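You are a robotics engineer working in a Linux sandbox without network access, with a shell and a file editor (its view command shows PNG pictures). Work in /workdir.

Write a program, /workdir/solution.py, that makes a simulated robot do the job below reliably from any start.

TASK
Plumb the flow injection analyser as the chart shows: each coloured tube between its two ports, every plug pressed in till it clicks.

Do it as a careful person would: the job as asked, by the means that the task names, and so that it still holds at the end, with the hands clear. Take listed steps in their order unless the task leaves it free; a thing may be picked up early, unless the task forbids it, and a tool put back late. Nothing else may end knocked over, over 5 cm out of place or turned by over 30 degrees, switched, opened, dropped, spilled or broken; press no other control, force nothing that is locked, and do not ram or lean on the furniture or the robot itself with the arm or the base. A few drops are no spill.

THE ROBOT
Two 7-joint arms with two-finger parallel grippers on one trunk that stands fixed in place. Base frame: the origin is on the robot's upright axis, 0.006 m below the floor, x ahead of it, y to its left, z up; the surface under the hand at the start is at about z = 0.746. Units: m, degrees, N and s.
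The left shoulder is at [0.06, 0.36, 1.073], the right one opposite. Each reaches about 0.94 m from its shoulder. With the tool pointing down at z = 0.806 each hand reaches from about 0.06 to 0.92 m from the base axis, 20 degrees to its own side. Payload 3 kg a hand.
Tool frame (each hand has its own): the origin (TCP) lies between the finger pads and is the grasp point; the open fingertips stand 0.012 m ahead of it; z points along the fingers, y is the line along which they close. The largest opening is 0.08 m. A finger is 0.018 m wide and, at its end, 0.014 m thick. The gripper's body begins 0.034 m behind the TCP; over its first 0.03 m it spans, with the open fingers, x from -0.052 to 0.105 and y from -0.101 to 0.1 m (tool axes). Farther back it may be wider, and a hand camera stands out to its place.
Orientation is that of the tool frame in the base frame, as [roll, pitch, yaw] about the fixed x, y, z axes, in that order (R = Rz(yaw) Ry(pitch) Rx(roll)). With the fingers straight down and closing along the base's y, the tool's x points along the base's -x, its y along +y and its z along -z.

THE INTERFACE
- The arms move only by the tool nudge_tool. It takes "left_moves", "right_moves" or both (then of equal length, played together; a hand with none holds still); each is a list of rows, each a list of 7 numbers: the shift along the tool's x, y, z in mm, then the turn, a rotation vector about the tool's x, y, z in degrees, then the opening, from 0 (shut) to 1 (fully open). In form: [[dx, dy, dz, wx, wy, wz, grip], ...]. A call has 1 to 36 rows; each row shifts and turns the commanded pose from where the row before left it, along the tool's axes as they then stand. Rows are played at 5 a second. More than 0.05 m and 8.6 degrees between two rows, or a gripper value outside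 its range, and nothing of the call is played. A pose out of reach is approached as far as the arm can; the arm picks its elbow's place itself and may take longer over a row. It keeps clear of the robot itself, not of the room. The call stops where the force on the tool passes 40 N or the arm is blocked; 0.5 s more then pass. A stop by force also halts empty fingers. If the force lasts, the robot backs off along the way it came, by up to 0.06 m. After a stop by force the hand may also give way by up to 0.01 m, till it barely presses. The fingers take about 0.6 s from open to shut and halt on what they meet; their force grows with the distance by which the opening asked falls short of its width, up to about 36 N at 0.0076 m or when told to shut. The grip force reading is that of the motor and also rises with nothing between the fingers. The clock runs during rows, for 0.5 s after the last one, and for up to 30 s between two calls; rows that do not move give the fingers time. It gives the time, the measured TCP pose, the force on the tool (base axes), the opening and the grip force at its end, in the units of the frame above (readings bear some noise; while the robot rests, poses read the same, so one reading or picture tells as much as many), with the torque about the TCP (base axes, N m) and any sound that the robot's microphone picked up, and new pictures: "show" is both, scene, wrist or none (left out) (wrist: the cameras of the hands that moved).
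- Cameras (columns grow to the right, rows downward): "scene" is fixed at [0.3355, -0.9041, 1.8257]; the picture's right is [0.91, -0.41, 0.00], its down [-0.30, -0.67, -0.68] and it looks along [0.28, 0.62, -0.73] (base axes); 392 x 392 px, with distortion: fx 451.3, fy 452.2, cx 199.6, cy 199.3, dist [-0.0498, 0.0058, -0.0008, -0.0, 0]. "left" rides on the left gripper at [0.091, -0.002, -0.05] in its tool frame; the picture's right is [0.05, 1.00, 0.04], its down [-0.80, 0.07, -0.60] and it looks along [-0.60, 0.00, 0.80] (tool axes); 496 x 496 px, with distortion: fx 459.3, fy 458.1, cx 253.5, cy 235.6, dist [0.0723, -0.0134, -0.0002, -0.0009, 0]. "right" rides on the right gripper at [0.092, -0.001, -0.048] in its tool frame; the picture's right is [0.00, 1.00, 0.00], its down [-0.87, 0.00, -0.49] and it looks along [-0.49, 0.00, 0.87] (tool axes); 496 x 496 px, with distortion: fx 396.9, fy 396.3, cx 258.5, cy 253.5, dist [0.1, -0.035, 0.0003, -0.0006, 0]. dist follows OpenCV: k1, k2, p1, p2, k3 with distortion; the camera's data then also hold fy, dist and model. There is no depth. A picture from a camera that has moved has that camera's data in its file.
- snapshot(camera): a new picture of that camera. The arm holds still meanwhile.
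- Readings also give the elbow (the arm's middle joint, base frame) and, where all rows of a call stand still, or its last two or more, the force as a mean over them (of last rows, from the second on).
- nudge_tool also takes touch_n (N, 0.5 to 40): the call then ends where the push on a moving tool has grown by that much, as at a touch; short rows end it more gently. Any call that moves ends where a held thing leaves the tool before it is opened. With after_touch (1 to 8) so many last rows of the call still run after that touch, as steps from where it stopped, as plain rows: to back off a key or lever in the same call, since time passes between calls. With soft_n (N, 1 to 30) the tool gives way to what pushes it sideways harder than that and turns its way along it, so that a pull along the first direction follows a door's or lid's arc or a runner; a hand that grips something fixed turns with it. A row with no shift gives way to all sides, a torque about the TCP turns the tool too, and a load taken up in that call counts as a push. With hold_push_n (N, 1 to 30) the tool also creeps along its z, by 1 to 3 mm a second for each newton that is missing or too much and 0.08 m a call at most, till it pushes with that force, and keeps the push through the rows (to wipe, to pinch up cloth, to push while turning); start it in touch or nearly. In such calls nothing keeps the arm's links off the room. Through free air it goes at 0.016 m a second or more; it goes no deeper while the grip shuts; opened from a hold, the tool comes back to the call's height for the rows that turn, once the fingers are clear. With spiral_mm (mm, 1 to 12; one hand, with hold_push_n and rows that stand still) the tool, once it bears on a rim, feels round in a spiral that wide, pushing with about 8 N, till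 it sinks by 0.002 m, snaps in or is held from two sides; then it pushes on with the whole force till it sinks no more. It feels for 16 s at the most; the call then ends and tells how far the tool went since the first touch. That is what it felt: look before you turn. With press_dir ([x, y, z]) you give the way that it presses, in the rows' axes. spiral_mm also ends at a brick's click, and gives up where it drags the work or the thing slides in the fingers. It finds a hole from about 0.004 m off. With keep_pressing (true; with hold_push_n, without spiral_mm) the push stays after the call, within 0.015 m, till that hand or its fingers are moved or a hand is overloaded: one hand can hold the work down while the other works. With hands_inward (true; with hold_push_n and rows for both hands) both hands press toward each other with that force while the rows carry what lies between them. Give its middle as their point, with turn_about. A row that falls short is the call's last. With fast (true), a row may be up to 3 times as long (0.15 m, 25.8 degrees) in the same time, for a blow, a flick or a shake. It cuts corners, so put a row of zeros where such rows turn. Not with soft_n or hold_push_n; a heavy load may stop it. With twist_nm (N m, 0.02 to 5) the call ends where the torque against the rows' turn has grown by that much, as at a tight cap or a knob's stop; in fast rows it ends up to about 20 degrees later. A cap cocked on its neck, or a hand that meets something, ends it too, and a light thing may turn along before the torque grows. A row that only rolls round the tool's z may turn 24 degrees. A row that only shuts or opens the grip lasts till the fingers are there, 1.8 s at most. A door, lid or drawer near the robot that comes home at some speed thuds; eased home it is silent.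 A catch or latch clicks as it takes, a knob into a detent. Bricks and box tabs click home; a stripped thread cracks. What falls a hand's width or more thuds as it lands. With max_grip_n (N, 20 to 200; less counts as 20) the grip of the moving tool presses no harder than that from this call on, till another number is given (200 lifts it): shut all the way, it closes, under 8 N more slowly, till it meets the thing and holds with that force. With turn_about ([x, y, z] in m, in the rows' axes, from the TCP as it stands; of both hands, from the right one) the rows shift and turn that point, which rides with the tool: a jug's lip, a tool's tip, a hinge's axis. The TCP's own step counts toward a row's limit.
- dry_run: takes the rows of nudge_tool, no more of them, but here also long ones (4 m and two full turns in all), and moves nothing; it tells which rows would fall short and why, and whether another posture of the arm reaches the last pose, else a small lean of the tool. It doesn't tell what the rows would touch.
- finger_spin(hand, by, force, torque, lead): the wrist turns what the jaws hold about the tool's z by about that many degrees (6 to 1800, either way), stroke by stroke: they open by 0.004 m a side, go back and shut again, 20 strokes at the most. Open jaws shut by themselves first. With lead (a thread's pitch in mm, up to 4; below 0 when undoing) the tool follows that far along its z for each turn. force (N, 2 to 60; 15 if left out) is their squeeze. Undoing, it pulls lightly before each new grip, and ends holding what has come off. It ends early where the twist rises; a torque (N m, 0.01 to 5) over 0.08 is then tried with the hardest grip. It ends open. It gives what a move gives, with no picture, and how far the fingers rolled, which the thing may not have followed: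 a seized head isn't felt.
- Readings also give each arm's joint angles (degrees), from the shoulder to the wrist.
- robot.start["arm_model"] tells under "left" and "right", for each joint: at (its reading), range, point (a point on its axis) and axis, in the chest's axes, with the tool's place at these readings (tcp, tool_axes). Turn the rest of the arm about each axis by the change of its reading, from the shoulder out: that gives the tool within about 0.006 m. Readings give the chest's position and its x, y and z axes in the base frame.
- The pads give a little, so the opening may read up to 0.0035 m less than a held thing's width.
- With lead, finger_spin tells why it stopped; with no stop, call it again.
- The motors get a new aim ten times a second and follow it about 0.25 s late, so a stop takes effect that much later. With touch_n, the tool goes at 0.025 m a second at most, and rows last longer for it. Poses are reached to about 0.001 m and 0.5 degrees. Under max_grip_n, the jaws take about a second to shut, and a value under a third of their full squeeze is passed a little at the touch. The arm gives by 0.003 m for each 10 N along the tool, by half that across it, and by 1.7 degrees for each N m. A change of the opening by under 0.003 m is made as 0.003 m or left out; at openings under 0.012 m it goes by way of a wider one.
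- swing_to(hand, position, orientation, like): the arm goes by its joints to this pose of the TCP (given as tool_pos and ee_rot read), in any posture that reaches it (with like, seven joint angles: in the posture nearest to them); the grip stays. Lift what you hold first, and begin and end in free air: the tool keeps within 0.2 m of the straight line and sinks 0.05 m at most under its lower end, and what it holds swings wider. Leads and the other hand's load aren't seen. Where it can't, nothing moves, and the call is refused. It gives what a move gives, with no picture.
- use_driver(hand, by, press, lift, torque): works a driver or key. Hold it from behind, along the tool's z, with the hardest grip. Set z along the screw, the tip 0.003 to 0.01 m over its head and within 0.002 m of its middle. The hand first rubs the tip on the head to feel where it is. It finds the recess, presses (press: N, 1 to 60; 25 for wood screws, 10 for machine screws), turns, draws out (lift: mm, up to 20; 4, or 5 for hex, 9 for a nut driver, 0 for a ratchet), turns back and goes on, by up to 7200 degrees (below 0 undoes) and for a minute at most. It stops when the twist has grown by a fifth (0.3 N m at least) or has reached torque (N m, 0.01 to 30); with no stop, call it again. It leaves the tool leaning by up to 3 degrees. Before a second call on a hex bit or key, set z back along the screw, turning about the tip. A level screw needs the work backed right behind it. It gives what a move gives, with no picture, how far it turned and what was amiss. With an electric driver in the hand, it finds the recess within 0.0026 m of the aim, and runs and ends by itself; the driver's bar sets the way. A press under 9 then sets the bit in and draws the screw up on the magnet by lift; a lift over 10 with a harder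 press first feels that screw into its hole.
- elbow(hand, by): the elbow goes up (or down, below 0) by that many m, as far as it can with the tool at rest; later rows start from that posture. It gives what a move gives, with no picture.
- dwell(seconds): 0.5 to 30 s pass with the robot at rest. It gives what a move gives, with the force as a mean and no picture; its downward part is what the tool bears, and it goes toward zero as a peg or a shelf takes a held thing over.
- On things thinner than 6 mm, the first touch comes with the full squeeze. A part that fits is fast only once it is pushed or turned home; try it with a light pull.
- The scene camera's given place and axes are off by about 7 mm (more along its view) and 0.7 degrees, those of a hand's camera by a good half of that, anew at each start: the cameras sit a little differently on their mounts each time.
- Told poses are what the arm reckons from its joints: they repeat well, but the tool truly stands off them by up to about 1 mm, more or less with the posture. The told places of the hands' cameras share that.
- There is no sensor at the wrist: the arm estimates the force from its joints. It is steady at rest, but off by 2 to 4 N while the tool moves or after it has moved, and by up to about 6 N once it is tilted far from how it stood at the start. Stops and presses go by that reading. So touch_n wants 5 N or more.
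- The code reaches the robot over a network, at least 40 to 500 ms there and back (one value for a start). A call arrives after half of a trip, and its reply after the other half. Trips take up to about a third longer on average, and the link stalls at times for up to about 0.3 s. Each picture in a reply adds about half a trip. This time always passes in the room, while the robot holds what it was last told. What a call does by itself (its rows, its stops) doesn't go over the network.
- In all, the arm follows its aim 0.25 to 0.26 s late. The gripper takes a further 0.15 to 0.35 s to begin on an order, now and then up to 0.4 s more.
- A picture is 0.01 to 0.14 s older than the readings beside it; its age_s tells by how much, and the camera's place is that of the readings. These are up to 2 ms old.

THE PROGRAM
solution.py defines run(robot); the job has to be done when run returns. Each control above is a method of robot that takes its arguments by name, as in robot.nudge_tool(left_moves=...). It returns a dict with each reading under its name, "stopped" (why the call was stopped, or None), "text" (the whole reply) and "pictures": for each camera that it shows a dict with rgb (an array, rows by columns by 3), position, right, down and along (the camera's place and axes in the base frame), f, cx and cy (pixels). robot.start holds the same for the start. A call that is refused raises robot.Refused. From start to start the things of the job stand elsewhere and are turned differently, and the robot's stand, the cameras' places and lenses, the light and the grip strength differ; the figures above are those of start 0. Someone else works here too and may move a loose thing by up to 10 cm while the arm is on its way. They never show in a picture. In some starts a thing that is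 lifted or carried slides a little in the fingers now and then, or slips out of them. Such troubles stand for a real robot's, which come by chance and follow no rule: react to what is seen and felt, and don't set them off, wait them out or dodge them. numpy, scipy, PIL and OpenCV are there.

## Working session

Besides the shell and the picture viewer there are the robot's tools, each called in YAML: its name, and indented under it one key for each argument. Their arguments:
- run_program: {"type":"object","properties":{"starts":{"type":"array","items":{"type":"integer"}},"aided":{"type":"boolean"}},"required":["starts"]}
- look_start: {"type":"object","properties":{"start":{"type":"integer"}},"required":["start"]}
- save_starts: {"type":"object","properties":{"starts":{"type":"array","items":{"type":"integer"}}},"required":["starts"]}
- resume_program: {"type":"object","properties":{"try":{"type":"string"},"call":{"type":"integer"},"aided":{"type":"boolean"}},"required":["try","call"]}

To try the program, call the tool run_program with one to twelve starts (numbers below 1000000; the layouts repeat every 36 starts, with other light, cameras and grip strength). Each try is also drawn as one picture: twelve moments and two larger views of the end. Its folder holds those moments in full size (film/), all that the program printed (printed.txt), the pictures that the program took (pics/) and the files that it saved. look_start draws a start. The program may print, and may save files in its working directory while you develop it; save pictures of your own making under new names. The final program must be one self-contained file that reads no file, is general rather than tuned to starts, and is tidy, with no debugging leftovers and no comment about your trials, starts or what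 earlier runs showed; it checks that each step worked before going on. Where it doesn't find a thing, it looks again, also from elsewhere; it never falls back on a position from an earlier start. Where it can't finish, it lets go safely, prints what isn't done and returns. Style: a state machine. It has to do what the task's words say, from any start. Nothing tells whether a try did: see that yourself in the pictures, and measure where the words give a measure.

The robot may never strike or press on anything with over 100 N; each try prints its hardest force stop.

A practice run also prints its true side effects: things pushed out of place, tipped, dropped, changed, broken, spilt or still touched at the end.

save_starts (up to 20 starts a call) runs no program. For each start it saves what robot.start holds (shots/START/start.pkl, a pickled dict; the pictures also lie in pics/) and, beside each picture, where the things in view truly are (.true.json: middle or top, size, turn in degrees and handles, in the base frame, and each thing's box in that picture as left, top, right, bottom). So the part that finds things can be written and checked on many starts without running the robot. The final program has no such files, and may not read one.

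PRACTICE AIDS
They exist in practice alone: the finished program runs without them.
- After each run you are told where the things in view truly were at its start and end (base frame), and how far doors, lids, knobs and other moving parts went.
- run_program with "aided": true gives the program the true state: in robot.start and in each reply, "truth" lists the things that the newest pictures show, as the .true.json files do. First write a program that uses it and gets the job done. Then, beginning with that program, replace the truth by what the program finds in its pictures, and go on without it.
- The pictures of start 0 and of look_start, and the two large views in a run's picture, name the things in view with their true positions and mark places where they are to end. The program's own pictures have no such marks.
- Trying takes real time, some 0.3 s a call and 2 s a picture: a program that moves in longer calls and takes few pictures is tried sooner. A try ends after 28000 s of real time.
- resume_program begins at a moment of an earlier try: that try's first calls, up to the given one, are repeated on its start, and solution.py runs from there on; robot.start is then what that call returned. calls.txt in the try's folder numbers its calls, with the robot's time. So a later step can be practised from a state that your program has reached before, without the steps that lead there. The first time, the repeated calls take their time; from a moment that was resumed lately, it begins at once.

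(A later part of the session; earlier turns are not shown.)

```bash
cd /workdir && wc -l src/*.py && ls runs | tail -20 && cat src/i_job.py
```

```text
   168 src/a_base.py
   156 src/b_panel.py
    88 src/c_colour.py
   284 src/d_plug.py
    78 src/e_kin.py
    93 src/f_body.py
   252 src/g_rig.py
   165 src/h_plan.py
   739 src/i_job.py
   108 src/z_debug.py
  2131 total
014_start0
014_start1
014_start16
014_start2
014_start22
014_start7
015_start10
015_start11
015_start12
015_start13
015_start14
015_start16
015_start4
015_start5
015_start6
015_start7
015_start8
015_start9
016_start9
017_start13
# ---------------------------------------------------------------- the job

IN_FINGERS = ((0.002, 0.0006, 0.002, 7, 1.5), (0.004, 0.001, 0.005, 30, 2.5))  # as gripped, and if it has slid
ON_TABLE = ((0.0015, 0.002, 0.002, 6, 6), (0.007, 0.004, 0.004, 25, 8))  # lying flat, and if it is propped up
HOVER = 0.012  # the tip's height over the port while it is looked at
SETBACKS_A_TUBE, ROUNDS, TRIES_A_STEP, TRIES_A_PORT, STROKES_A_PORT = 12, 4, 3, 4, 6
TIME_LIMIT = 6000.0  # seconds, after which no further tube is begun
LIGHT_PUSH, FULL_PUSH = 11.0, 31.0  # newtons
OUTWARD_GIVE = 0.29  # an arm that is pushed up also gives away from its shoulder, by this share


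class Job:
    """The state machine. Each state is a method that gives the next one."""

    def __init__(self, robot):
        self.rig = Rig(robot)
        self.panel = self.planner = None
        self.palettes, self.links, self.lying, self.decoys = {}, {}, {}, []
        self.queue, self.progress = [], {}
        self.colour, self.plans, self.plan = None, {}, None
        self.holds, self.seated, self.seat = {}, [], None
        self.setbacks, self.streaks, self.misses, self.strokes = [], Counter(), 0, []

    def run(self):
        state = self.survey
        while state is not None:
            state = self.step(state)

    def step(self, state):
        name, pops = state.__name__, self.rig.pops
        self.rig.whim = 1.5 * self.setbacks.count(name)
        try:
            following = state()
            self.streaks[name] = 0
        except Setback as setback:
            print(f"{self.colour or 'analyser'}, {name}: {setback}")
            self.setbacks.append(name)
            self.streaks[name] += 1
            following = self.take_stock
        if self.rig.pops > pops and len(self.seated) == 1 and state != self.draw_back:
            self.seated.clear()
            following = self.take_stock
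        return following if following is None or len(self.setbacks) < 2 * SETBACKS_A_TUBE else self.finish

    # ------------------------------------------------------------ helpers

    def cruise(self):
        """A height at which a hanging tube passes over everything."""
        return self.rig.floor + 0.37

    def rest(self, hand):
        return Pose(np.array([0.5, 0.36 * SIDE[hand], self.cruise()]), fingers_down(-40 * SIDE[hand]))

    def witness(self, view, colour=None, kind=Witness):
        return kind(view, self.palettes[view.hand], colour or self.colour, self.panel.scale)

    def held_plug(self, hand):
        return self.rig.pose(hand).then(self.holds[hand].grip.inverse())

    def grips(self, hand, hold):
        """Whether the jaws stand as they should with this hold."""
        if hold.kind == "tube":
            return 0.0003 < self.rig.width(hand) < 0.006
        return -0.0035 < self.rig.width(hand) - 2 * BODY_RADIUS * self.panel.scale < 0.002

    def check_grips(self):
        if not all(self.grips(hand, hold) for hand, hold in self.holds.items()):
            raise Setback("the tube has slipped")

    def measure_grip(self, hand, views, slack=0.0007):
        """Finds the plug in this hand's fingers anew."""
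        self.check_grips()
        fit = locate([self.witness(view) for view in views], self.held_plug(hand), IN_FINGERS, slack)
        if fit.score < 0.3:
            raise Setback("the plug doesn't show in the fingers")
        self.holds[hand] = self.holds[hand]._replace(grip=fit.plug.inverse().then(self.rig.pose(hand)))

    def close_on(self, hand, hold):
        self.rig.jaws(hand, SHUT)
        if not self.grips(hand, hold):
            raise Setback(f"the jaws closed to {1000 * self.rig.width(hand):.1f} mm")
        self.holds[hand] = hold

    def let_go(self, hand, opening):
        self.holds.pop(hand, None)
        self.rig.jaws(hand, opening)

    def withdraw(self, hand):
        """Opens a hand and draws it back from whatever it is near, if there is room for that."""
        rig = self.rig
        self.let_go(hand, max(rig.asked[hand], WIDE))
        pose = rig.pose(hand)
        if pose.p[2] < rig.floor + 0.15 or norm(pose.p - rig.pose(OTHER[hand]).p) < 0.25:
            with contextlib.suppress(Setback):
                rig.go(*({hand: pose.backed(back).shifted([0, aside * SIDE[hand], up])} for back, aside, up in
                         ((0.08, 0, 0), (0.05, 0.03, 0), (0, 0, 0.08), (0.03, 0, 0), (0, 0.06, 0.03))))

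    def carry(self, goals, vias=None):
        """Travels with a tube that is fast at both ends, neither pulling it taut nor winding it round the fingers."""
        rig, plan = self.rig, self.plan
        tether = min(TETHER, *(hold.hang - 0.03 for hold in self.holds.values()))

        def excess(poses):
            ends = [poses[hand].then(hold.grip.inverse()).p for hand, hold in self.holds.items()]
            ends += [self.planner.seated(port, 0).p for port in self.seated]
            wound = 0.0
            if plan.fitter in self.holds and self.holds[plan.fitter].kind == "rear":
                x, y, _ = max(poses[plan.fitter].into(ends), key=norm)
                wound = x - 0.3 * abs(y) - 0.015
            return np.array([norm(ends[0] - ends[-1]) - tether, wound])

        now = rig.stance().poses
        most = np.max([(0.0, 0.0), excess(now), excess({**now, **goals})], axis=0) + 0.006
        rig.travel(goals, vias=vias, allowed=lambda poses: all(excess(poses) < most))
        self.check_grips()

    def view_of(self, hand, target, yaw, lean, distance):
        """Takes the camera to look at a target, as near to this way as is easy; the other hand rests."""
        rig, other = self.rig, OTHER[hand]
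        options = [(abs(off) / 60 + abs(more) / 20, rig.aimed(hand, target, yaw + off, lean + more, distance))
                   for off in (0, -25, 25, -50, 50, -90, 90, -135, 135, 180) for more in (0, -15, 15)]
        pose = rig.cheapest(options, lambda pose: rig.strain({hand: pose, other: self.rest(other)}))[1]
        if pose is None:
            raise Setback("no place to look from")
        rig.asked[hand] = FULL_OPENING
        rig.travel({hand: pose, other: self.rest(other)}, rig.floor + 0.2)
        return rig.look(hand)

    def overviews(self, x, y, lean, distance):
        """Both cameras look at their own side of the table."""
        rig = self.rig
        rig.asked = dict.fromkeys(HANDS, FULL_OPENING)
        rig.travel({hand: rig.aimed(hand, [x, y * SIDE[hand], rig.floor], 0, lean, distance) for hand in HANDS})
        return [rig.look(hand) for hand in HANDS]

    def lying_plugs(self, witness, decoys=()):
        screens = [thing for name, thing in self.rig.room.items() if name not in (*HANDS, "housing")]
        return find_lying(witness, self.panel, screens, decoys)

    def note_lying(self, views):
        """Notes where the tubes that are still to be fitted lie in these views."""
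        for colour in self.unfinished():
            found = max((self.lying_plugs(self.witness(view, colour), self.decoys) for view in views),
                        key=lambda fits: sum(fit.score - SURE for fit in fits))
            if found:
                self.lying[colour] = np.mean([fit.plug.backed(0.02).p for fit in found], axis=0)

    def unfinished(self):
        return [colour for colour in COLOURS if len(self.progress.get(colour, ())) < 2]

    def free_ports(self):
        return [port for port in PORTS if not any(port in seated for seated in self.progress.values())]

    def set_panel(self, panel):
        self.panel, self.planner, self.rig.floor = panel, Planner(self.rig, panel), panel.table
        self.rig.room.update(analyser_parts(panel))

    def follow_panel(self, view):
        """The analyser is light and may slide, so its place is taken anew from this view."""
        self.set_panel(track(view, self.panel, self.free_ports()))

    # ------------------------------------------------------------ looking round

    def survey(self):
        """Finds the analyser and sets the cameras right on its ports."""
        rig = self.rig
        views = self.overviews(0.66, 0.27 - 0.03 * (len(self.setbacks) % 4), 20, 0.6)
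        panel = find_panel(views, rig.floor + PANEL_HEIGHT)
        if panel is None:
            views.append(self.view_of(HANDS[len(self.setbacks) % 2], [0.66, 0.0, rig.floor], 0, 20, 0.55))
            panel = find_panel(views[-1:], rig.floor + PANEL_HEIGHT) or find_panel(views, rig.floor + PANEL_HEIGHT)
        if panel is None:
            raise Setback("the analyser doesn't show")
        for hand in HANDS:
            for yaw, lean, distance in ((0, 15, 0.36), (-85, 40, 0.3), (-165, 15, 0.3)):
                views.append(self.view_of(hand, panel.pose.p, yaw * SIDE[hand], lean, distance))
        for _ in range(2):
            panel, fixes, miss = calibrate(views, panel)
        if miss > 0.5:
            raise Setback("the views of the ports disagree")
        for view in views:
            view.correct(fixes[view.hand])
        rig.fixes = fixes
        self.set_panel(panel)
        self.palettes = {hand: Palette([view for view in views if view.hand == hand], panel) for hand in HANDS}
        return self.study_chart

    def study_chart(self):
        """Reads which ports each tube joins, and sees what stands beside the chart."""
        for hand, aside in itertools.product(HANDS[::-1], (0.0, -0.13, 0.13)):
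            target = [0.97, self.panel.pose.p[1] + aside, self.panel.table + 0.13]
            view = self.view_of(hand, target, -12 * SIDE[hand], 45, 0.62)
            chart = read_chart(view, self.palettes[hand], self.panel)
            if chart is not None:
                break
        else:
            raise Setback("the chart can't be read")
        links, pose, half = chart
        room = self.rig.room
        room["chart"] = Body.block(pose, -half - 0.01, half + 0.01)
        known = [thing for name, thing in room.items() if name not in HANDS]
        room.update({view.hand: find_standing(view, self.panel.table, known)
                     for view in self.overviews(0.98, 0.43, 38, 0.7)})
        self.links = links
        self.queue = ROUNDS * sorted(links, key=lambda colour: np.dot(np.sum(links[colour], axis=0), [1, 0.1]))
        return self.next_tube

    def search(self):
        """Looks all over the table for the tube."""
        places = [(0.66, 0.27, 20, 0.6), (0.48, 0.2, 5, 0.5), (0.6, 0.48, 15, 0.55), (0.82, 0.22, 28, 0.55)]
        for place in np.roll(places, -len(self.setbacks), axis=0):
            self.note_lying(self.overviews(*place))
            if self.colour in self.lying:
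                return self.pick
        raise Setback("the tube doesn't show anywhere")

    def inspect(self):
        """Looks whether a port that had its plug stands empty again."""
        self.colour, self.seated = None, []
        views = [self.view_of(hand, self.panel.pose.out([0, 0.05 * SIDE[hand], 0]), yaw * SIDE[hand], lean, 0.38)
                 for hand in HANDS for yaw, lean in ((0, 35), (-80, 30))]
        for seated in self.progress.values():
            seated[:] = [port for port in seated
                         if sum(shows_empty(view, self.panel.port(port), self.panel.scale) for view in views) < 2]
        return self.next_tube if self.waiting() else self.finish

    # ------------------------------------------------------------ choosing the next step

    def waiting(self):
        return [colour for colour in self.queue if colour in self.unfinished() and self.rig.reply["time"] < TIME_LIMIT]

    def next_tube(self):
        self.setbacks, self.streaks, self.decoys, self.plan = [], Counter(), [], None
        if not self.waiting():
            return self.inspect
        self.colour = self.waiting()[0]
        self.queue.remove(self.colour)
        self.seated = self.progress.setdefault(self.colour, [])
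        self.plans = {hand: self.planner.link(hand, self.links[self.colour]) for hand in HANDS}
        if all(plan.seats is None for plan in self.plans.values()):
            print(f"{self.colour}: its ports are out of reach")
            return self.next_tube
        return self.choose

    def rear_slant(self, hold, plan):
        """The slant, as near to the planned one as can be, at which the fitter gets at a plug held like this."""
        offered = slant_of(hold.grip)
        return float(np.clip(plan.seats[len(self.seated)].slant, offered - 42, offered - 5))

    def can_offer(self, hand, hold, plan):
        """Whether this hold lets the plan's fitter take the plug from behind."""
        off = abs(self.rear_slant(hold, plan) - plan.seats[len(self.seated)].slant)
        return hand == plan.helper and hold.kind == "front" and off < (20 if self.seated else 2.5)

    def best_plan(self, hand, hold):
        """The plan with the least cost, counting how often the tube would have to change hands."""
        def cost(plan):
            if plan.seats is None or self.can_offer(hand, hold, plan):
                return plan.cost
            return plan.cost + (1.5 if hand == plan.fitter else 3.0)

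        plan = min(self.plans.values(), key=cost)
        return plan._replace(cost=cost(plan))

    def choose(self):
        """The next step, from what is seated and what the hands hold."""
        self.check_grips()
        if len(self.seated) == 2:
            return self.next_tube
        if len(self.setbacks) >= SETBACKS_A_TUBE:
            return self.put_down if self.holds else self.next_tube
        if not self.holds:
            return self.unplug if self.seated else self.pick if self.colour in self.lying else self.search
        hand, hold = next(iter(self.holds.items()))
        if self.plan is None:
            self.plan = self.best_plan(hand, hold)
        ready = hand == self.plan.fitter and hold.kind == "rear"
        if len(self.holds) == 2:
            return self.bring_first if ready else self.change_hands
        if self.can_offer(hand, hold, self.plan):
            return self.hand_over
        if self.seated:
            return self.bring_second if ready else self.put_down
        return self.catch

    def take_stock(self):
        """After a setback: feels what the hands still hold. A step that keeps failing gets a fresh grip."""
        rig = self.rig
        rig.call("dwell", seconds=1.0)
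        for hand in sorted(HANDS, key=rig.width):
            if hand in self.holds and self.grips(hand, self.holds[hand]):
                continue
            if list(self.holds) == [hand] and self.grips(hand, self.holds[hand]._replace(kind="tube")):
                self.holds[hand] = self.holds[hand]._replace(kind="tube")
< truncated lines 327-494 >
...     halfway = {hand: rig.chains[hand].way(rig.pose(hand), pose, 0.5)[0] for hand, pose in goals.items()}
        aside = unit((wanted[catcher].p - wanted[holder].p) * [1, 1, 0]) - 0.5 * UP
        halfway[catcher] = Pose(halfway[holder].p + min(0.62 * self.holds[holder].hang, 0.12) * aside,
                                halfway[catcher].R)
        return [halfway, goals]

    def change_hands(self):
        """The hand that caught the lower plug lifts it, and the first hand lets its end down."""
        rig = self.rig
        (holder, hold), (catcher, _) = self.holds.items()
        side, options = SIDE[holder], []
        apart, rise = (np.interp(hold.hang, (0.1, 0.2), ends) for ends in ((0.075, 0.115), (-0.025, 0.04)))
        for spin, lower in itertools.product(range(-150, 151, 30), (0.0, 0.025)):
            wanted = {holder: Pose(np.zeros(3), turn(UP, spin) @ rig.pose(holder).R),
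                      catcher: Pose(np.array([0.0, -apart * side, rise - lower]), fingers_down(75 * side, 60))}
            astray = angle_between(wanted[holder].out(outlet(hold)), -side * EY)
            options.append((abs(spin) / 80 + (astray / 60) ** 2 + 20 * lower, self.side_by_side(holder, wanted)))
        stops = rig.cheapest(options, lambda stops: rig.strain(stops[-1], 0.04))[1]
        if stops is None:
            raise Setback("the hands can't stand side by side")
        self.carry(stops[-1], stops[:-1])
        self.let_go(holder, 0.04)
        rig.travel({holder: rig.pose(holder).shifted([0, 0.1 * side, 0.07]),
                    catcher: rig.pose(catcher).at_height(self.cruise())})
        return self.choose

    def hand_over(self):
        """The helper offers its plug, and the fitter takes it from behind."""
        rig, plan = self.rig, self.plan
        fitter, helper = plan.fitter, plan.helper
        slant = self.rear_slant(self.holds[helper], plan)
        meeting = self.planner.meeting(fitter, self.holds[helper].grip, slant, *self.seated)[1]
        if meeting is None:
            raise Setback("the hands can't meet")
        plug, offering = meeting
        grip = rear_grip(slant)
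        rig.asked[fitter] = WIDE
        goals = {fitter: plug.then(grip).backed(RUN_UP), helper: offering}
        if self.seated:
            self.carry(goals)
        else:
            rig.travel(goals, self.cruise())
        far = rig.look(fitter)
        tool = self.sight_offered([far], plug).then(grip)
        # Coming in from above, the palm lays the tube down on the side away from the camera.
        rig.go(*({fitter: tool.backed(0.1).shifted(above * tool.R[:, 0])} for above in (0.08, 0.05, 0.025, 0.0)))
        rig.go(*({fitter: tool.backed(back)} for back in (0.025, 0.04, 0.06)), pace=0.012)
        tool = self.sight_offered([rig.look(fitter), far], plug).then(grip)
        *aside, behind = tool.into(rig.pose(fitter).p)
        if norm(aside) > -0.15 * behind:
            rig.move(fitter, tool.backed(-0.8 * behind))
        rig.go(*({fitter: tool.backed(short)} for short in np.arange(0, 0.006, 0.0007)), pace=SLOW)
        self.close_on(fitter, Hold("rear", grip.backed(-tool.into(rig.pose(fitter).p)[2]), 0.18))
        self.let_go(helper, WIDE)
        rig.move(helper, rig.pose(helper).backed(0.03).shifted(0.03 * plug.R[:, 2]), STEADY)
        return self.choose

    def sight_offered(self, views, planned):
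        """The offered plug's pose, if it is near enough to the planned one."""
        self.measure_grip(self.plan.helper, views)
        held = self.held_plug(self.plan.helper)
        if angle_between(held.R[:, 2], planned.R[:, 2]) > 12:
            raise Setback("the plug has turned in the fingers")
        return Pose(held.p, frame(held.R[:, 2], planned.R[:, 0]))

    # ------------------------------------------------------------ at the ports

    def pressing(self, seat):
        """The fitter's pose when the plug, as it lies in the fingers, is home."""
        return self.planner.seated(seat.port, seat.yaw).then(self.holds[self.plan.fitter].grip)

    def over_port(self, height):
        """The fitter's pose that holds its plug upright with the tip this high over its port."""
        return self.pressing(self.seat).shifted((height + TIP_LENGTH * self.panel.scale) * UP)

    def tip_to_port(self):
        tip = self.held_plug(self.plan.fitter).backed(-(BODY_HALF + TIP_LENGTH) * self.panel.scale)
        return self.panel.port(self.seat.port) - tip.p

    def take_seat(self, helping):
        """Fixes how the fitter stands over its next port; gives what `helping` finds for the helper then."""
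        rig, fitter, planned = self.rig, self.plan.fitter, self.plan.seats[len(self.seated)]
        found = {}

        def strain(seat):
            cost = rig.strain({fitter: self.pressing(seat)})
            if cost < np.inf:
                more, found[seat] = helping(self.pressing(seat))
                cost += max(more - 1.0, 0.0)
            return cost

        options = [(abs(off) / 40, planned._replace(yaw=planned.yaw + off)) for off in range(-60, 61, 15)]
        self.seat = rig.cheapest(options, strain)[1]
        if self.seat is None:
            raise Setback("the port can't be reached with this grip")
        return found[self.seat]

    def come_down(self, helper_pose):
        """From high over the port, both hands go down to where the port now is."""
        rig, plan = self.rig, self.plan
        was = self.panel.port(self.seat.port)
        self.follow_panel(rig.look(plan.fitter))
        moved = self.panel.port(self.seat.port) - was
        if norm(moved) > 0.015:
            return self.choose
        self.carry({plan.fitter: self.over_port(0.05), plan.helper: helper_pose.shifted(moved + 0.038 * UP)})
        rig.go({plan.fitter: self.over_port(HOVER), plan.helper: helper_pose.shifted(moved)}, pace=SLOW)
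        return self.line_up

    def bring_first(self):
        """Both hands carry the tube to its first port."""
        plan = self.plan
        first, second = plan.seats
        _, waiting = self.take_seat(functools.partial(
            self.planner.meeting, plan.fitter, self.holds[plan.helper].grip, second.slant, first.port))
        high = {plan.fitter: self.over_port(HOVER + 0.12), plan.helper: waiting.shifted(0.12 * UP)}
        self.carry(high, self.side_by_side(plan.fitter, high))
        return self.come_down(waiting)

    def bring_second(self):
        """The fitter carries the free plug round the seated one to its port, and the helper goes to watch."""
        rig, plan = self.rig, self.plan
        watching = self.take_seat(functools.partial(self.planner.lookout, plan.fitter))
        first, second = self.panel.port(self.seated[0]), self.panel.port(self.seat.port)
        rise = np.sqrt(max(TETHER ** 2 - norm(second - first) ** 2, 0))
        high = self.over_port(np.clip(rise, 0.05, 0.11))
        aside = watching.shifted([0, -0.08 * SIDE[plan.fitter], 0.06])
        chain, start = rig.chains[plan.fitter], rig.pose(plan.fitter)
        parts = np.linspace(0, 1, int(abs(chain.yaw(high) - chain.yaw(start)) / 80) + 3)[1:-1]
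        orbit = [Pose(first - 0.04 * heading(chain.yaw(pose)) + 0.14 * UP, pose.R)
                 for pose in chain.way(start, high, parts)]
        self.carry({plan.fitter: high, plan.helper: aside}, [{plan.fitter: pose, plan.helper: aside} for pose in orbit])
        return self.come_down(watching)

    def line_up(self):
        """Both cameras see the plug and the ports together; the plug is set upright at its port's mouth."""
        rig, plan = self.rig, self.plan
        views = [rig.look(plan.fitter), rig.look(plan.helper)]
        for view in views[::-1]:
            self.follow_panel(view)
        place = self.panel.port(self.seat.port)
        ports = sorted(self.free_ports(), key=lambda port: norm(self.panel.port(port) - place))
        anchored = [anchor(view, self.panel, ports) for view in views]
        self.measure_grip(plan.fitter, views, 0.0003 if all(anchored) else 0.0007)
        for colour in set(TINTS) - set(self.unfinished()):
            away = find_crossing([self.witness(view, colour) for view in views], place, self.held_plug(plan.fitter))
            if away is not None and len(self.strokes) < STROKES_A_PORT:
                self.strokes.append(away)
                return self.brush
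        rig.move(plan.fitter, self.over_port(0.006), 0.003)
        for gain in (0.7, 0.5, 0.4, 0.4, 0.3):
            rig.shift(plan.fitter, self.tip_to_port() * [gain, gain, 0] - CREEP * UP, SLOW)
        return self.press

    def brush(self):
        """Another tube lies over the port: the plug comes down beside it and pushes it away."""
        rig, plan = self.rig, self.plan
        place, waiting = self.panel.port(self.seat.port), rig.pose(plan.helper)
        plugs = np.reshape([self.panel.port(port) for port in PORTS if port not in self.free_ports()], (-1, 3))
        away = heading(self.strokes[-1] + (0, 180, 45, -45)[(len(self.strokes) - 1) % 4])
        for reach, height in ((0.0, 0.05), (-0.016, 0.05), (-0.016, 0.001), (0.03, 0.001), (0.0, 0.005)):
            shifts = [shift for shift in np.linspace(reach * away, 0, 9) if all(norm(plugs - place - shift) > 0.03)]
            rig.go(*({plan.fitter: self.over_port(height).shifted(shift), plan.helper: waiting.shifted(shift)}
                     for shift in shifts), pace=SLOW)
        return self.line_up

    def press(self):
        """Presses straight down till the plug clicks, or gives up if its tip stands on the rim."""
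        rig, hand = self.rig, self.plan.fitter
        clicks = rig.clicks
        if self.misses >= 2:
            rig.shift(hand, -0.005 * UP, CREEP, touch_n=6)
            down = -UP @ rig.pose(hand).R
            rig.play({hand: [np.zeros(6)] * 3}, hold_push_n=9, spiral_mm=self.misses, press_dir=down.tolist())
        start = aim = rig.pose(hand).p
        inward = unit((rig.chains[hand].points[0] - start) * [1, 1, 0])
        for _ in range(20):
            entered = self.tip_to_port()[2] > 0.0012
            if rig.clicks > clicks or rig.force(hand)[2] > (FULL_PUSH if entered else LIGHT_PUSH + 3 * self.misses):
                break
            give = rig.pose(hand).p[2] - aim[2]
            step = 0.001 if give < 0.001 else 0.0025
            ahead = start + inward * OUTWARD_GIVE * (give + 0.5 * step) * (give >= 0.001)
            ahead[2] = aim[2] - step
            aim = rig.pose(hand).p if rig.shift(hand, ahead - aim, 0.0013) else ahead
        rig.shift(hand, np.append(start[:2], rig.pose(hand).p[2]) - aim, 0.003)
        return self.release if rig.clicks > clicks else self.draw_back

    def draw_back(self):
        """No click came: the plug is lifted off its port for another try."""
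        rig, hand = self.rig, self.plan.fitter
        rig.shift(hand, 0.025 * UP, 0.003)
        self.misses = (self.misses + 1) % TRIES_A_PORT
        if not self.misses:
            raise Setback("the plug doesn't go in")
        rig.move(hand, self.over_port(HOVER))
        return self.line_up

    def release(self):
        rig, hand = self.rig, self.plan.fitter
        self.seated.append(self.seat.port)
        self.misses, self.strokes = 0, []
        self.let_go(hand, AJAR)
        rig.shift(hand, 0.024 * UP, SLOW)
        rig.jaws(hand, 0.04)
        rig.go(*({hand: rig.pose(hand).shifted(lift * UP)} for lift in (0.11, 0.07, 0.03, 0.0)))
        return self.choose

    # ------------------------------------------------------------ going back a step, and the end

    def unplug(self):
        """The tube's other end is loose, so the seated plug is drawn out to begin anew with it in hand."""
        self.plan = self.plan or min(self.plans.values(), key=lambda plan: plan.cost)
        rig, hand, port = self.rig, self.plan.fitter, self.seated[0]
        witness = self.witness(self.view_of(hand, self.panel.port(port), 0, 5, 0.3))
        self.follow_panel(witness.view)
        yaws = range(0, 360, 15)
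        rays = np.array([[radius * heading(yaw) + (0.03 + radius) * UP for radius in (0.012, 0.016, 0.02)]
                         for yaw in yaws])
        tube = witness.view.sample(self.panel.port(port) + rays, witness.image)[..., 0].mean(1)
        facing = yaws[tube.argmax()]
        seat = min((self.planner.seat(hand, port, facing + way) for way in (0, 180)), key=lambda pair: pair[0])[1]
        if seat is None:
            raise Setback("the seated plug can't be reached")
        grip = rear_grip(seat.slant)
        tool = self.planner.seated(port, seat.yaw).then(grip)
        rig.asked[hand] = 0.026
        rig.travel({hand: tool.shifted(0.1 * UP)}, rig.floor + 0.2)
        rig.move(hand, tool.shifted(0.02 * UP))
        rig.shift(hand, tool.p - rig.pose(hand).p, 0.002, touch_n=12)
        if self.setbacks.count("unplug") > 1:
            self.seated.clear()
        self.close_on(hand, Hold("rear" if abs(wrap(seat.yaw - facing)) < 50 else "body", grip, 0.18))
        self.seated.clear()
        rig.shift(hand, 0.03 * UP, 0.003)
        rig.move(hand, tool.shifted(0.12 * UP), STEADY)
        return self.choose

    def put_down(self):
        """Lays the held end down: on a free part of the table, or close by if the other end is seated."""
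        rig = self.rig
        if len(self.holds) == 2:
            return self.change_hands
        hand, = self.holds
        if self.seated:
            with contextlib.suppress(Setback):
                rig.go(*({hand: rig.pose(hand).at_height(self.panel.z + height)} for height in (0.05, 0.07, 0.1)),
                       pace=SLOW)
        else:
            taken = np.array([*self.lying.values(), *map(self.panel.port, PORTS)])
            spots = level_grid((0.54, 0.72), (0.2, 0.45), rig.floor + 0.04, 0.04).reshape(-1, 3) * [1, SIDE[hand], 1]
            spot = Pose(spots[cdist(spots, taken).min(1).argmax()], fingers_down(-90 * SIDE[hand]))
            along = 0.08 * SIDE[hand] * EY
            rig.travel({hand: spot.shifted(0.23 * UP - along), OTHER[hand]: self.rest(OTHER[hand])}, self.cruise())
            rig.move(hand, spot.shifted(along), STEADY)
            self.lying[self.colour] = spot.p - 0.035 * UP
        self.withdraw(hand)
        return self.choose

    def finish(self):
        """Lets go, takes the hands clear and tells what is left undone."""
        rig = self.rig
        with contextlib.suppress(Setback):
            if len(self.holds) == 2:
                self.withdraw(self.plan.helper)
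            if self.holds:
                self.put_down()
        for hand in HANDS:
            with contextlib.suppress(Setback):
                self.withdraw(hand)
        with contextlib.suppress(Setback):
            rig.travel({hand: self.rest(hand) for hand in HANDS}, rig.floor + 0.25)
        missing = self.unfinished()
        print("not plumbed: " + ", ".join(missing) if missing else "all tubes are plumbed")


def run(robot):
    Job(robot).run()
```

```bash
cd /workdir && cat src/d_plug.py
```

```text
# ---------------------------------------------------------------- plugs

# A plug's frame sits in the middle of its body, with z toward the tip.
BODY_RADIUS, BODY_HALF = 0.00675, 0.011
TIP_RADIUS, TIP_LENGTH = 0.0021, 0.009

Fit = namedtuple("Fit", "plug score scores")
SURE = 0.42  # the score from which a fit is believed
LYING, NEARBY, SWUNG = (0.0005, 0.0015, 0.0015, 3, 8), (0.003, 0.003, 0.003, 15, 15), (0.005, 0.005, 0.004, 8, 8)
WORK_AREA = np.array([(0.2, -0.75), (0.97, 0.75)])


def outline_marks():
    """Marks on a plug's outline: place along it, radius, angle round it, and which end (0: a side)."""
    tip = BODY_HALF + TIP_LENGTH
    marks = [(t, BODY_RADIUS, a, 0) for t in np.linspace(-0.85, 0.85, 8) * BODY_HALF for a in (0, 180)]
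    marks += [(end * (BODY_HALF - 0.0001), BODY_RADIUS - 0.0002, a, end)
              for end in (-1, 1) for a in (20, 36, 50, 63, 117, 130, 144, 160)]
    marks += [(tip - t, TIP_RADIUS, a, 0) for t in (0.0015, 0.003, 0.006) for a in (0, 180)]
    marks += [(tip - 0.0002, TIP_RADIUS - 0.0004, a, 1) for a in (35, 70, 90, 110, 145)]
    return np.array(marks).T


MARKS = outline_marks()
ON_TIP = MARKS[1] <= TIP_RADIUS
FRONT_RIM = (MARKS[3] == 1) & ~ON_TIP


class Witness:
    """Judges by one view how well a plug of one colour fits at given poses."""

    def __init__(self, view, palette, colour, scale):
        self.view, self.scale, self.black = view, scale, colour == "black"
        self.rgb = rgb = cv2.GaussianBlur(view.rgb.astype(np.float32), (0, 0), 0.7)
        like = palette.likeness(rgb, colour, np.median(rgb))
        self.image = np.dstack([like, np.log(rgb + 12.0)])

    def blobs(self, distance):
        """A picture that is bright where there is a patch of the colour as thick as a plug this far away."""
        size = BODY_RADIUS * self.view.focal[0] / distance
        like = self.image[..., 0]
        return cv2.GaussianBlur(like, (0, 0), 0.7 * size) - cv2.GaussianBlur(like, (0, 0), 2.2 * size)

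    def outline(self, middles, axes, marks=MARKS):
        """For each pose, the marks' places and their outward directions across the line of sight."""
        along, radius, angle, end = marks[:, :, None]
        axes = axes[:, None]
        cores = middles[:, None] + axes * along * self.scale
        sight = unit(cores - self.view.eye.p)
        facing = (sight * axes).sum(-1, keepdims=True)
        side, away, ahead = unit(np.cross(axes, sight)), unit(sight - facing * axes), unit(axes - facing * sight)
        cos, sin = np.cos(np.radians(angle)), np.sin(np.radians(angle)) * end
        places = cores + radius * self.scale * (cos * side - sin * np.sign(facing) * away)
        return places, unit(cos * (np.abs(facing) + 0.05) * side + sin * ahead)

    def weights(self, middle, axis):
        """Which marks can be judged: those in the picture and not behind a hand."""
        places, outward = (part[0] for part in self.outline(middle[None], axis[None]))
        eye = self.view.eye.p
        seen = self.view.shows(places, 3.0)
        for body in self.view.bodies:
            seen &= ~body.hides(eye, places - 0.001 * outward)
            if self.black:
                seen &= ON_TIP | ~body.hides(eye, eye + 1.5 * (places + 0.001 * outward - eye), PADS)
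        return seen.astype(float)

    def across(self, places, outward, blur, rim=0.0, on_tip=ON_TIP):
        """The likeness inside and outside each mark, and how brightness and tint change across it."""
        blur = max(blur, 1.3 * norm(places[0, 0] - self.view.eye.p) / self.view.focal[0])
        inner, outer = (self.view.sample(places + outward * np.where(on_tip, way * min(blur, 0.0016), by)[:, None],
                                         self.image) for way, by in ((-1, -blur - rim), (1, blur)))
        change = outer[..., 1:] - inner[..., 1:]
        contrast = change.mean(-1)
        return inner, outer, contrast, 2 * norm(change - contrast[..., None])

    def judge(self, middles, axes, blur):
        """For each pose and mark, how much the picture changes across the outline as it should."""
        inner, outer, contrast, tint = self.across(*self.outline(middles, axes), blur)
        body = inner[..., 0] - outer[..., 0]
        tip = (1 - inner[..., 0]) * np.maximum(np.tanh(np.abs(contrast) / 0.35), outer[..., 0])
        if self.black:
            body = np.tanh((np.maximum(contrast, -0.5 * contrast) + tint) / 0.35) * (0.3 + 0.7 * inner[..., 0])
            light = inner[..., 1:].mean(-1)
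            paler = np.clip((light - light[:, ~ON_TIP].mean(1, keepdims=True) - 0.15) / 0.45, 0, 1)
            tip = paler * np.tanh(np.abs(contrast) / 0.25) * 1.3 - 0.3
        return np.where(ON_TIP, tip, body)

    def pixels(self, plug):
        return self.view.project(self.outline(plug.p[None], plug.R[None, :, 2])[0][0])

    def edges(self, plug, reach):
        """For each mark, the picture's edge within `reach` pixels: its place, its normal and its weight."""
        places, outward = (part[0] for part in self.outline(plug.p[None], plug.R[None, :, 2]))
        pixels = self.view.project(places)
        normals = unit(self.view.project(places + 0.0005 * outward) - pixels)
        offsets = np.arange(-60, 61) / 10
        lines = np.clip(pixels[:, None] + offsets[:, None] * normals[:, None], -10, 2000).astype(np.float32)
        profiles = cv2.remap(self.rgb, lines[..., 0], lines[..., 1], cv2.INTER_CUBIC, borderMode=cv2.BORDER_REPLICATE)
        slopes = norm(ndimage.gaussian_filter1d(profiles, 3, axis=1, order=1)) * 10
        crests = slopes * (slopes == ndimage.maximum_filter1d(slopes, 9, axis=1))
        crests = crests / (crests + 8) * np.exp(-(offsets / reach) ** 2)
        weights = crests.max(1) * self.weights(plug.p, plug.R[:, 2])
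        return pixels + offsets[crests.argmax(1), None] * normals, normals, weights


class AirWitness(Witness):
    """For a hanging plug, whose gloss mirrors the floor: the colour may end at the front face's near rim."""

    def judge(self, middles, axes, blur):
        if self.black:
            return super().judge(middles, axes, blur)

        def body(inner, outer, contrast, tint):
            edge = np.tanh((np.maximum(contrast, -0.5 * contrast) + tint) / 0.35)
            return 0.7 * inner[..., 0] + 0.3 * edge * np.tanh(4 * inner[..., 0]) - 1.1 * outer[..., 0]

        inner, outer, contrast, tint = self.across(*self.outline(middles, axes), blur, 0.0005)
        tip = (1 - inner[..., 0]) * np.maximum(np.tanh((np.abs(contrast) + tint) / 0.25), 0.8 * outer[..., 0])
        scores = np.where(ON_TIP, tip, body(inner, outer, contrast, tint))
        near_rim, inward = self.outline(middles, axes, MARKS[:, FRONT_RIM] * np.c_[[1, 1, -1, 1]])
        mirrored = body(*self.across(near_rim, -inward, blur, 0.0005, ON_TIP[FRONT_RIM]))
        scores[:, FRONT_RIM] = np.maximum(scores[:, FRONT_RIM], 0.9 * mirrored)
        return scores


def fit_plug(witnesses, guess, spread, seeds=1):
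    """The plug's pose that suits the views best, searched round a guess.

    `spread` tells how unsure the guess is: along its x, y and z, and in its lean toward x and y.
    Where the views disagree a little, as the arms do, the first one is trusted.
    """
    rng = np.random.default_rng(0)
    spread = np.array([*spread[:3], *np.radians(spread[3:]), 0.0007])
    grain = np.array([1, 1, 1, 1 / BODY_HALF, 1 / BODY_HALF, 1]) / spread
    sights = [guess.p - witness.view.eye.p for witness in witnesses]
    slacks = unit(np.cross(sights[0], sights))

    def poses(u):
        by = np.atleast_2d(u) * spread
        return guess.out(by[:, :3]), unit(np.column_stack([by[:, 3:5], np.ones(len(by))])) @ guess.R.T, by[:, 5:]

    def judge(u, about, blur):
        (middle,), (axis,), _ = poses(about)
        middles, axes, loose = poses(u)
        weights = [witness.weights(middle, axis) for witness in witnesses]
        sums = np.array([witness.judge(middles + loose * slack, axes, blur) @ weight
                         for witness, slack, weight in zip(witnesses, slacks, weights)])
        counts = np.sum(weights, axis=1)
        doubt = (0.004 * u * u + np.maximum(np.abs(u) - 3.5, 0) ** 2).sum(-1)
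        return sums.sum(0) / max(counts.sum(), 15.0) - doubt, sums / np.maximum(counts, 10.0)[:, None]

    def refine(mean):
        cover = np.diag(np.minimum(0.003 * grain, 1.0) ** 2)
        for blur in np.geomspace(0.003, 0.0001, 16):
            u = rng.multivariate_normal(mean, cover, 160)
            best = u[np.argsort(judge(u, mean, blur)[0])[-20:]]
            cover = 0.3 * cover + 0.8 * (best - mean).T @ (best - mean) / len(best)
            mean = best.mean(0)
        (score,), scores = judge(mean, mean, 0.0008)
        (middle,), (axis,), _ = poses(mean)
        return Fit(Pose(middle, frame(axis, guess.R[:, 0])), float(score), scores[:, 0])

    starts = [np.zeros(6)]
    if seeds > 1:
        u = rng.normal(size=(1500 * seeds, 6)) * [1, 1, 1, 0.6, 0.6, 0]
        u = u[np.argsort(-judge(u, starts[0], 0.004)[0])]
        while len(starts) < seeds and len(u):
            starts.append(u[0])
            u = u[norm((u - u[0]) / grain) > 0.01]
    return max(map(refine, starts), key=lambda fit: fit.score)


def sharpen(witnesses, plug, slack):
    """Sets a roughly fitted plug on the pictures' edges; the later views may be off by about `slack`."""
    def posed(x):
        return Pose(plug.out(0.002 * x[:3]), frame(plug.R @ [0.1 * x[3], 0.1 * x[4], 1.0], plug.R[:, 0]))

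    def misses(x):
        out = [x]
        for later, witness, (pixels, normals, weights) in zip(range(len(edges)), witnesses, edges):
            seen = witness.pixels(posed(x).shifted(slack * x[5:8] * bool(later)))
            out.append((((seen - pixels) * normals).sum(1) + 0.2 * x[8 + later]) * weights / 0.4)
        return np.concatenate(out)

    x = np.zeros(8 + len(witnesses))
    for reach in (4.0, 2.5, 1.5):
        edges = [witness.edges(posed(x), reach) for witness in witnesses]
        x = least_squares(misses, x, loss="cauchy", f_scale=reach / 1.5, max_nfev=20).x
    return posed(x)


def locate(witnesses, guess, spreads, slack):
    """Fits a plug closely round a guess; if that fits badly, farther round it."""
    fit = fit_plug(witnesses, guess, spreads[0])
    if fit.score < 0.6:
        fit = max(fit, fit_plug(witnesses, guess, spreads[1], 4), key=lambda other: other.score + 0.08 * (other is fit))
    return fit._replace(plug=sharpen(witnesses, fit.plug, slack))


def find_lying(witness, panel, screens, decoys):
    """The plugs of the witness's colour that lie on the table or on the panel, the surest first.

    Places behind the screens and near the decoys are passed over.
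    """
    view, scale = witness.view, witness.scale
    spots = peaks(witness.blobs(view.eye.p[2] - panel.table), 0.18, 11)
    if not len(spots):
        return []
    low, high = (view.onto(spots[:, ::-1], z + BODY_RADIUS * scale) for z in (panel.table, panel.z))
    places = np.where(panel.covers(high)[:, None], high, low)
    usable = np.all((places[:, :2] > WORK_AREA[0]) & (places[:, :2] < WORK_AREA[1]), axis=1)
    usable &= cdist(places, np.reshape(decoys, (-1, 3))).min(1, initial=1.0) > 0.05
    for body in (*view.bodies, *screens):
        usable &= ~body.hides(view.eye.p, places)
    shifts = level_grid((-0.008, 0.009), (-0.008, 0.009), 0.0, 0.002).reshape(-1, 3)
    shifts, axes = map(np.array, zip(*itertools.product(shifts, map(heading, range(0, 360, 12)))))
    guesses = []
    for place in places[usable]:
        scores = witness.judge(place + shifts, axes, 0.002).mean(1)
        guesses.append((scores.max(), place + shifts[scores.argmax()], axes[scores.argmax()]))
    found = []
    for _, place, axis in sorted(guesses, key=lambda guess: -guess[0])[:5]:
        fit = max((fit_plug([witness], Pose(place, frame(way * axis, UP)), LYING) for way in (1, -1)),
                  key=lambda fit: fit.score + 0.005 * len(trace_tube(witness, fit.plug, 0.05)))
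        tube = len(trace_tube(witness, fit.plug, 0.1))
        if fit.score > SURE and tube > 1 and all(norm(fit.plug.p - known.plug.p) > 0.01 for known in found):
            found.append(fit._replace(score=fit.score + 0.015 * tube))
    found.sort(key=lambda fit: -fit.score)
    return [fit for fit in found if norm(fit.plug.p - found[0].plug.p) < 0.23 and fit.score > found[0].score - 0.3][:2]


def find_hanging(witnesses, holder):
    """The plug, lying any way, that these views show in the air under the holder's fingers; or None."""
    rng = np.random.default_rng(0)
    layers = [level_grid((-0.12, 0.12), (-0.12, 0.12), z, 0.004) for z in np.arange(-0.27, -0.03, 0.004)]
    grid = holder + np.array(layers)
    flat = grid.reshape(len(grid), -1, 3)
    likely = np.min([witness.view.sample(flat, witness.blobs(norm(holder - 0.16 * UP - witness.view.eye.p)))
                     * witness.view.shows(flat) for witness in witnesses], axis=0).reshape(grid.shape[:3])
    likely *= norm(grid - holder) > 0.06
    guesses = []
    for spot in sorted(map(tuple, peaks(likely, 0.1, 5)), key=lambda spot: -likely[spot])[:20]:
        places, axes = grid[spot] + 0.003 * rng.normal(size=(2500, 3)), unit(rng.normal(size=(2500, 3)) - 0.5 * UP)
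        scores = sum(witness.judge(places, axes, 0.0025).mean(1) for witness in witnesses)
        guesses.append((scores.max(), places[scores.argmax()], axes[scores.argmax()]))
    fits = [fit_plug(witnesses, Pose(place, frame(way * axis, EX)), NEARBY)
            for _, place, axis in sorted(guesses, key=lambda guess: -guess[0])[:4] for way in (1, -1)]
    fits = [fit for fit in fits if fit.score > SURE and norm(fit.plug.p - holder) > 0.05]
    return max(fits, key=lambda fit: fit.score - 3 * fit.plug.backed(-0.02).p[2], default=None)


def find_crossing(witnesses, port, plug):
    """The level direction in which to push away a tube that these views show between port and plug; or None."""
    disc = level_grid((-0.009, 0.01), (-0.009, 0.01), 0.0, 0.001)
    heights = np.arange(0.0015, max(plug.p[2] - BODY_HALF - port[2], 0.005), 0.001)
    space = port + disc[norm(disc) < BODY_RADIUS + 0.002] + np.outer(heights, UP)[:, None]
    filled = np.all([witness.view.sample(space, witness.image)[..., 0] * witness.view.shows(space) > 0.5
                     for witness in witnesses], axis=0)
    if filled.sum() < 15:
        return None
    offsets = (space[filled] - port)[:, :2]
    across = np.linalg.eigh(np.cov(offsets.T))[1][:, 0]
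    return bearing(across * np.copysign(1, across @ offsets.mean(0)))


def trace_tube(witness, plug, length):
    """Poses along the lying tube from this plug on, 5 mm apart, as far as it shows."""
    place, way = plug.backed(BODY_HALF + 0.006).p, bearing(-plug.R[:, 2])
    lowest = plug.p[2] - BODY_RADIUS + 0.0018
    ahead = np.array([0.003, 0.006, 0.009, 0.012])[:, None]
    poses = []
    while 0.005 * len(poses) < length:
        ways = way + np.arange(-36, 37, 3)
        lines = place + ahead * np.array([heading(way) for way in ways])[:, None]
        seen = witness.view.sample(lines, witness.image)[..., 0].mean(1)
        seen -= seen.min()
        if seen.max() < 0.1 or not witness.view.shows(lines).all():
            break
        way = np.average(ways, weights=seen ** 4)
        place = place + 0.005 * heading(way) - UP * min(0.0007, place[2] - lowest)
        poses.append(Pose(place, frame(-heading(way), UP)))
    return poses
```

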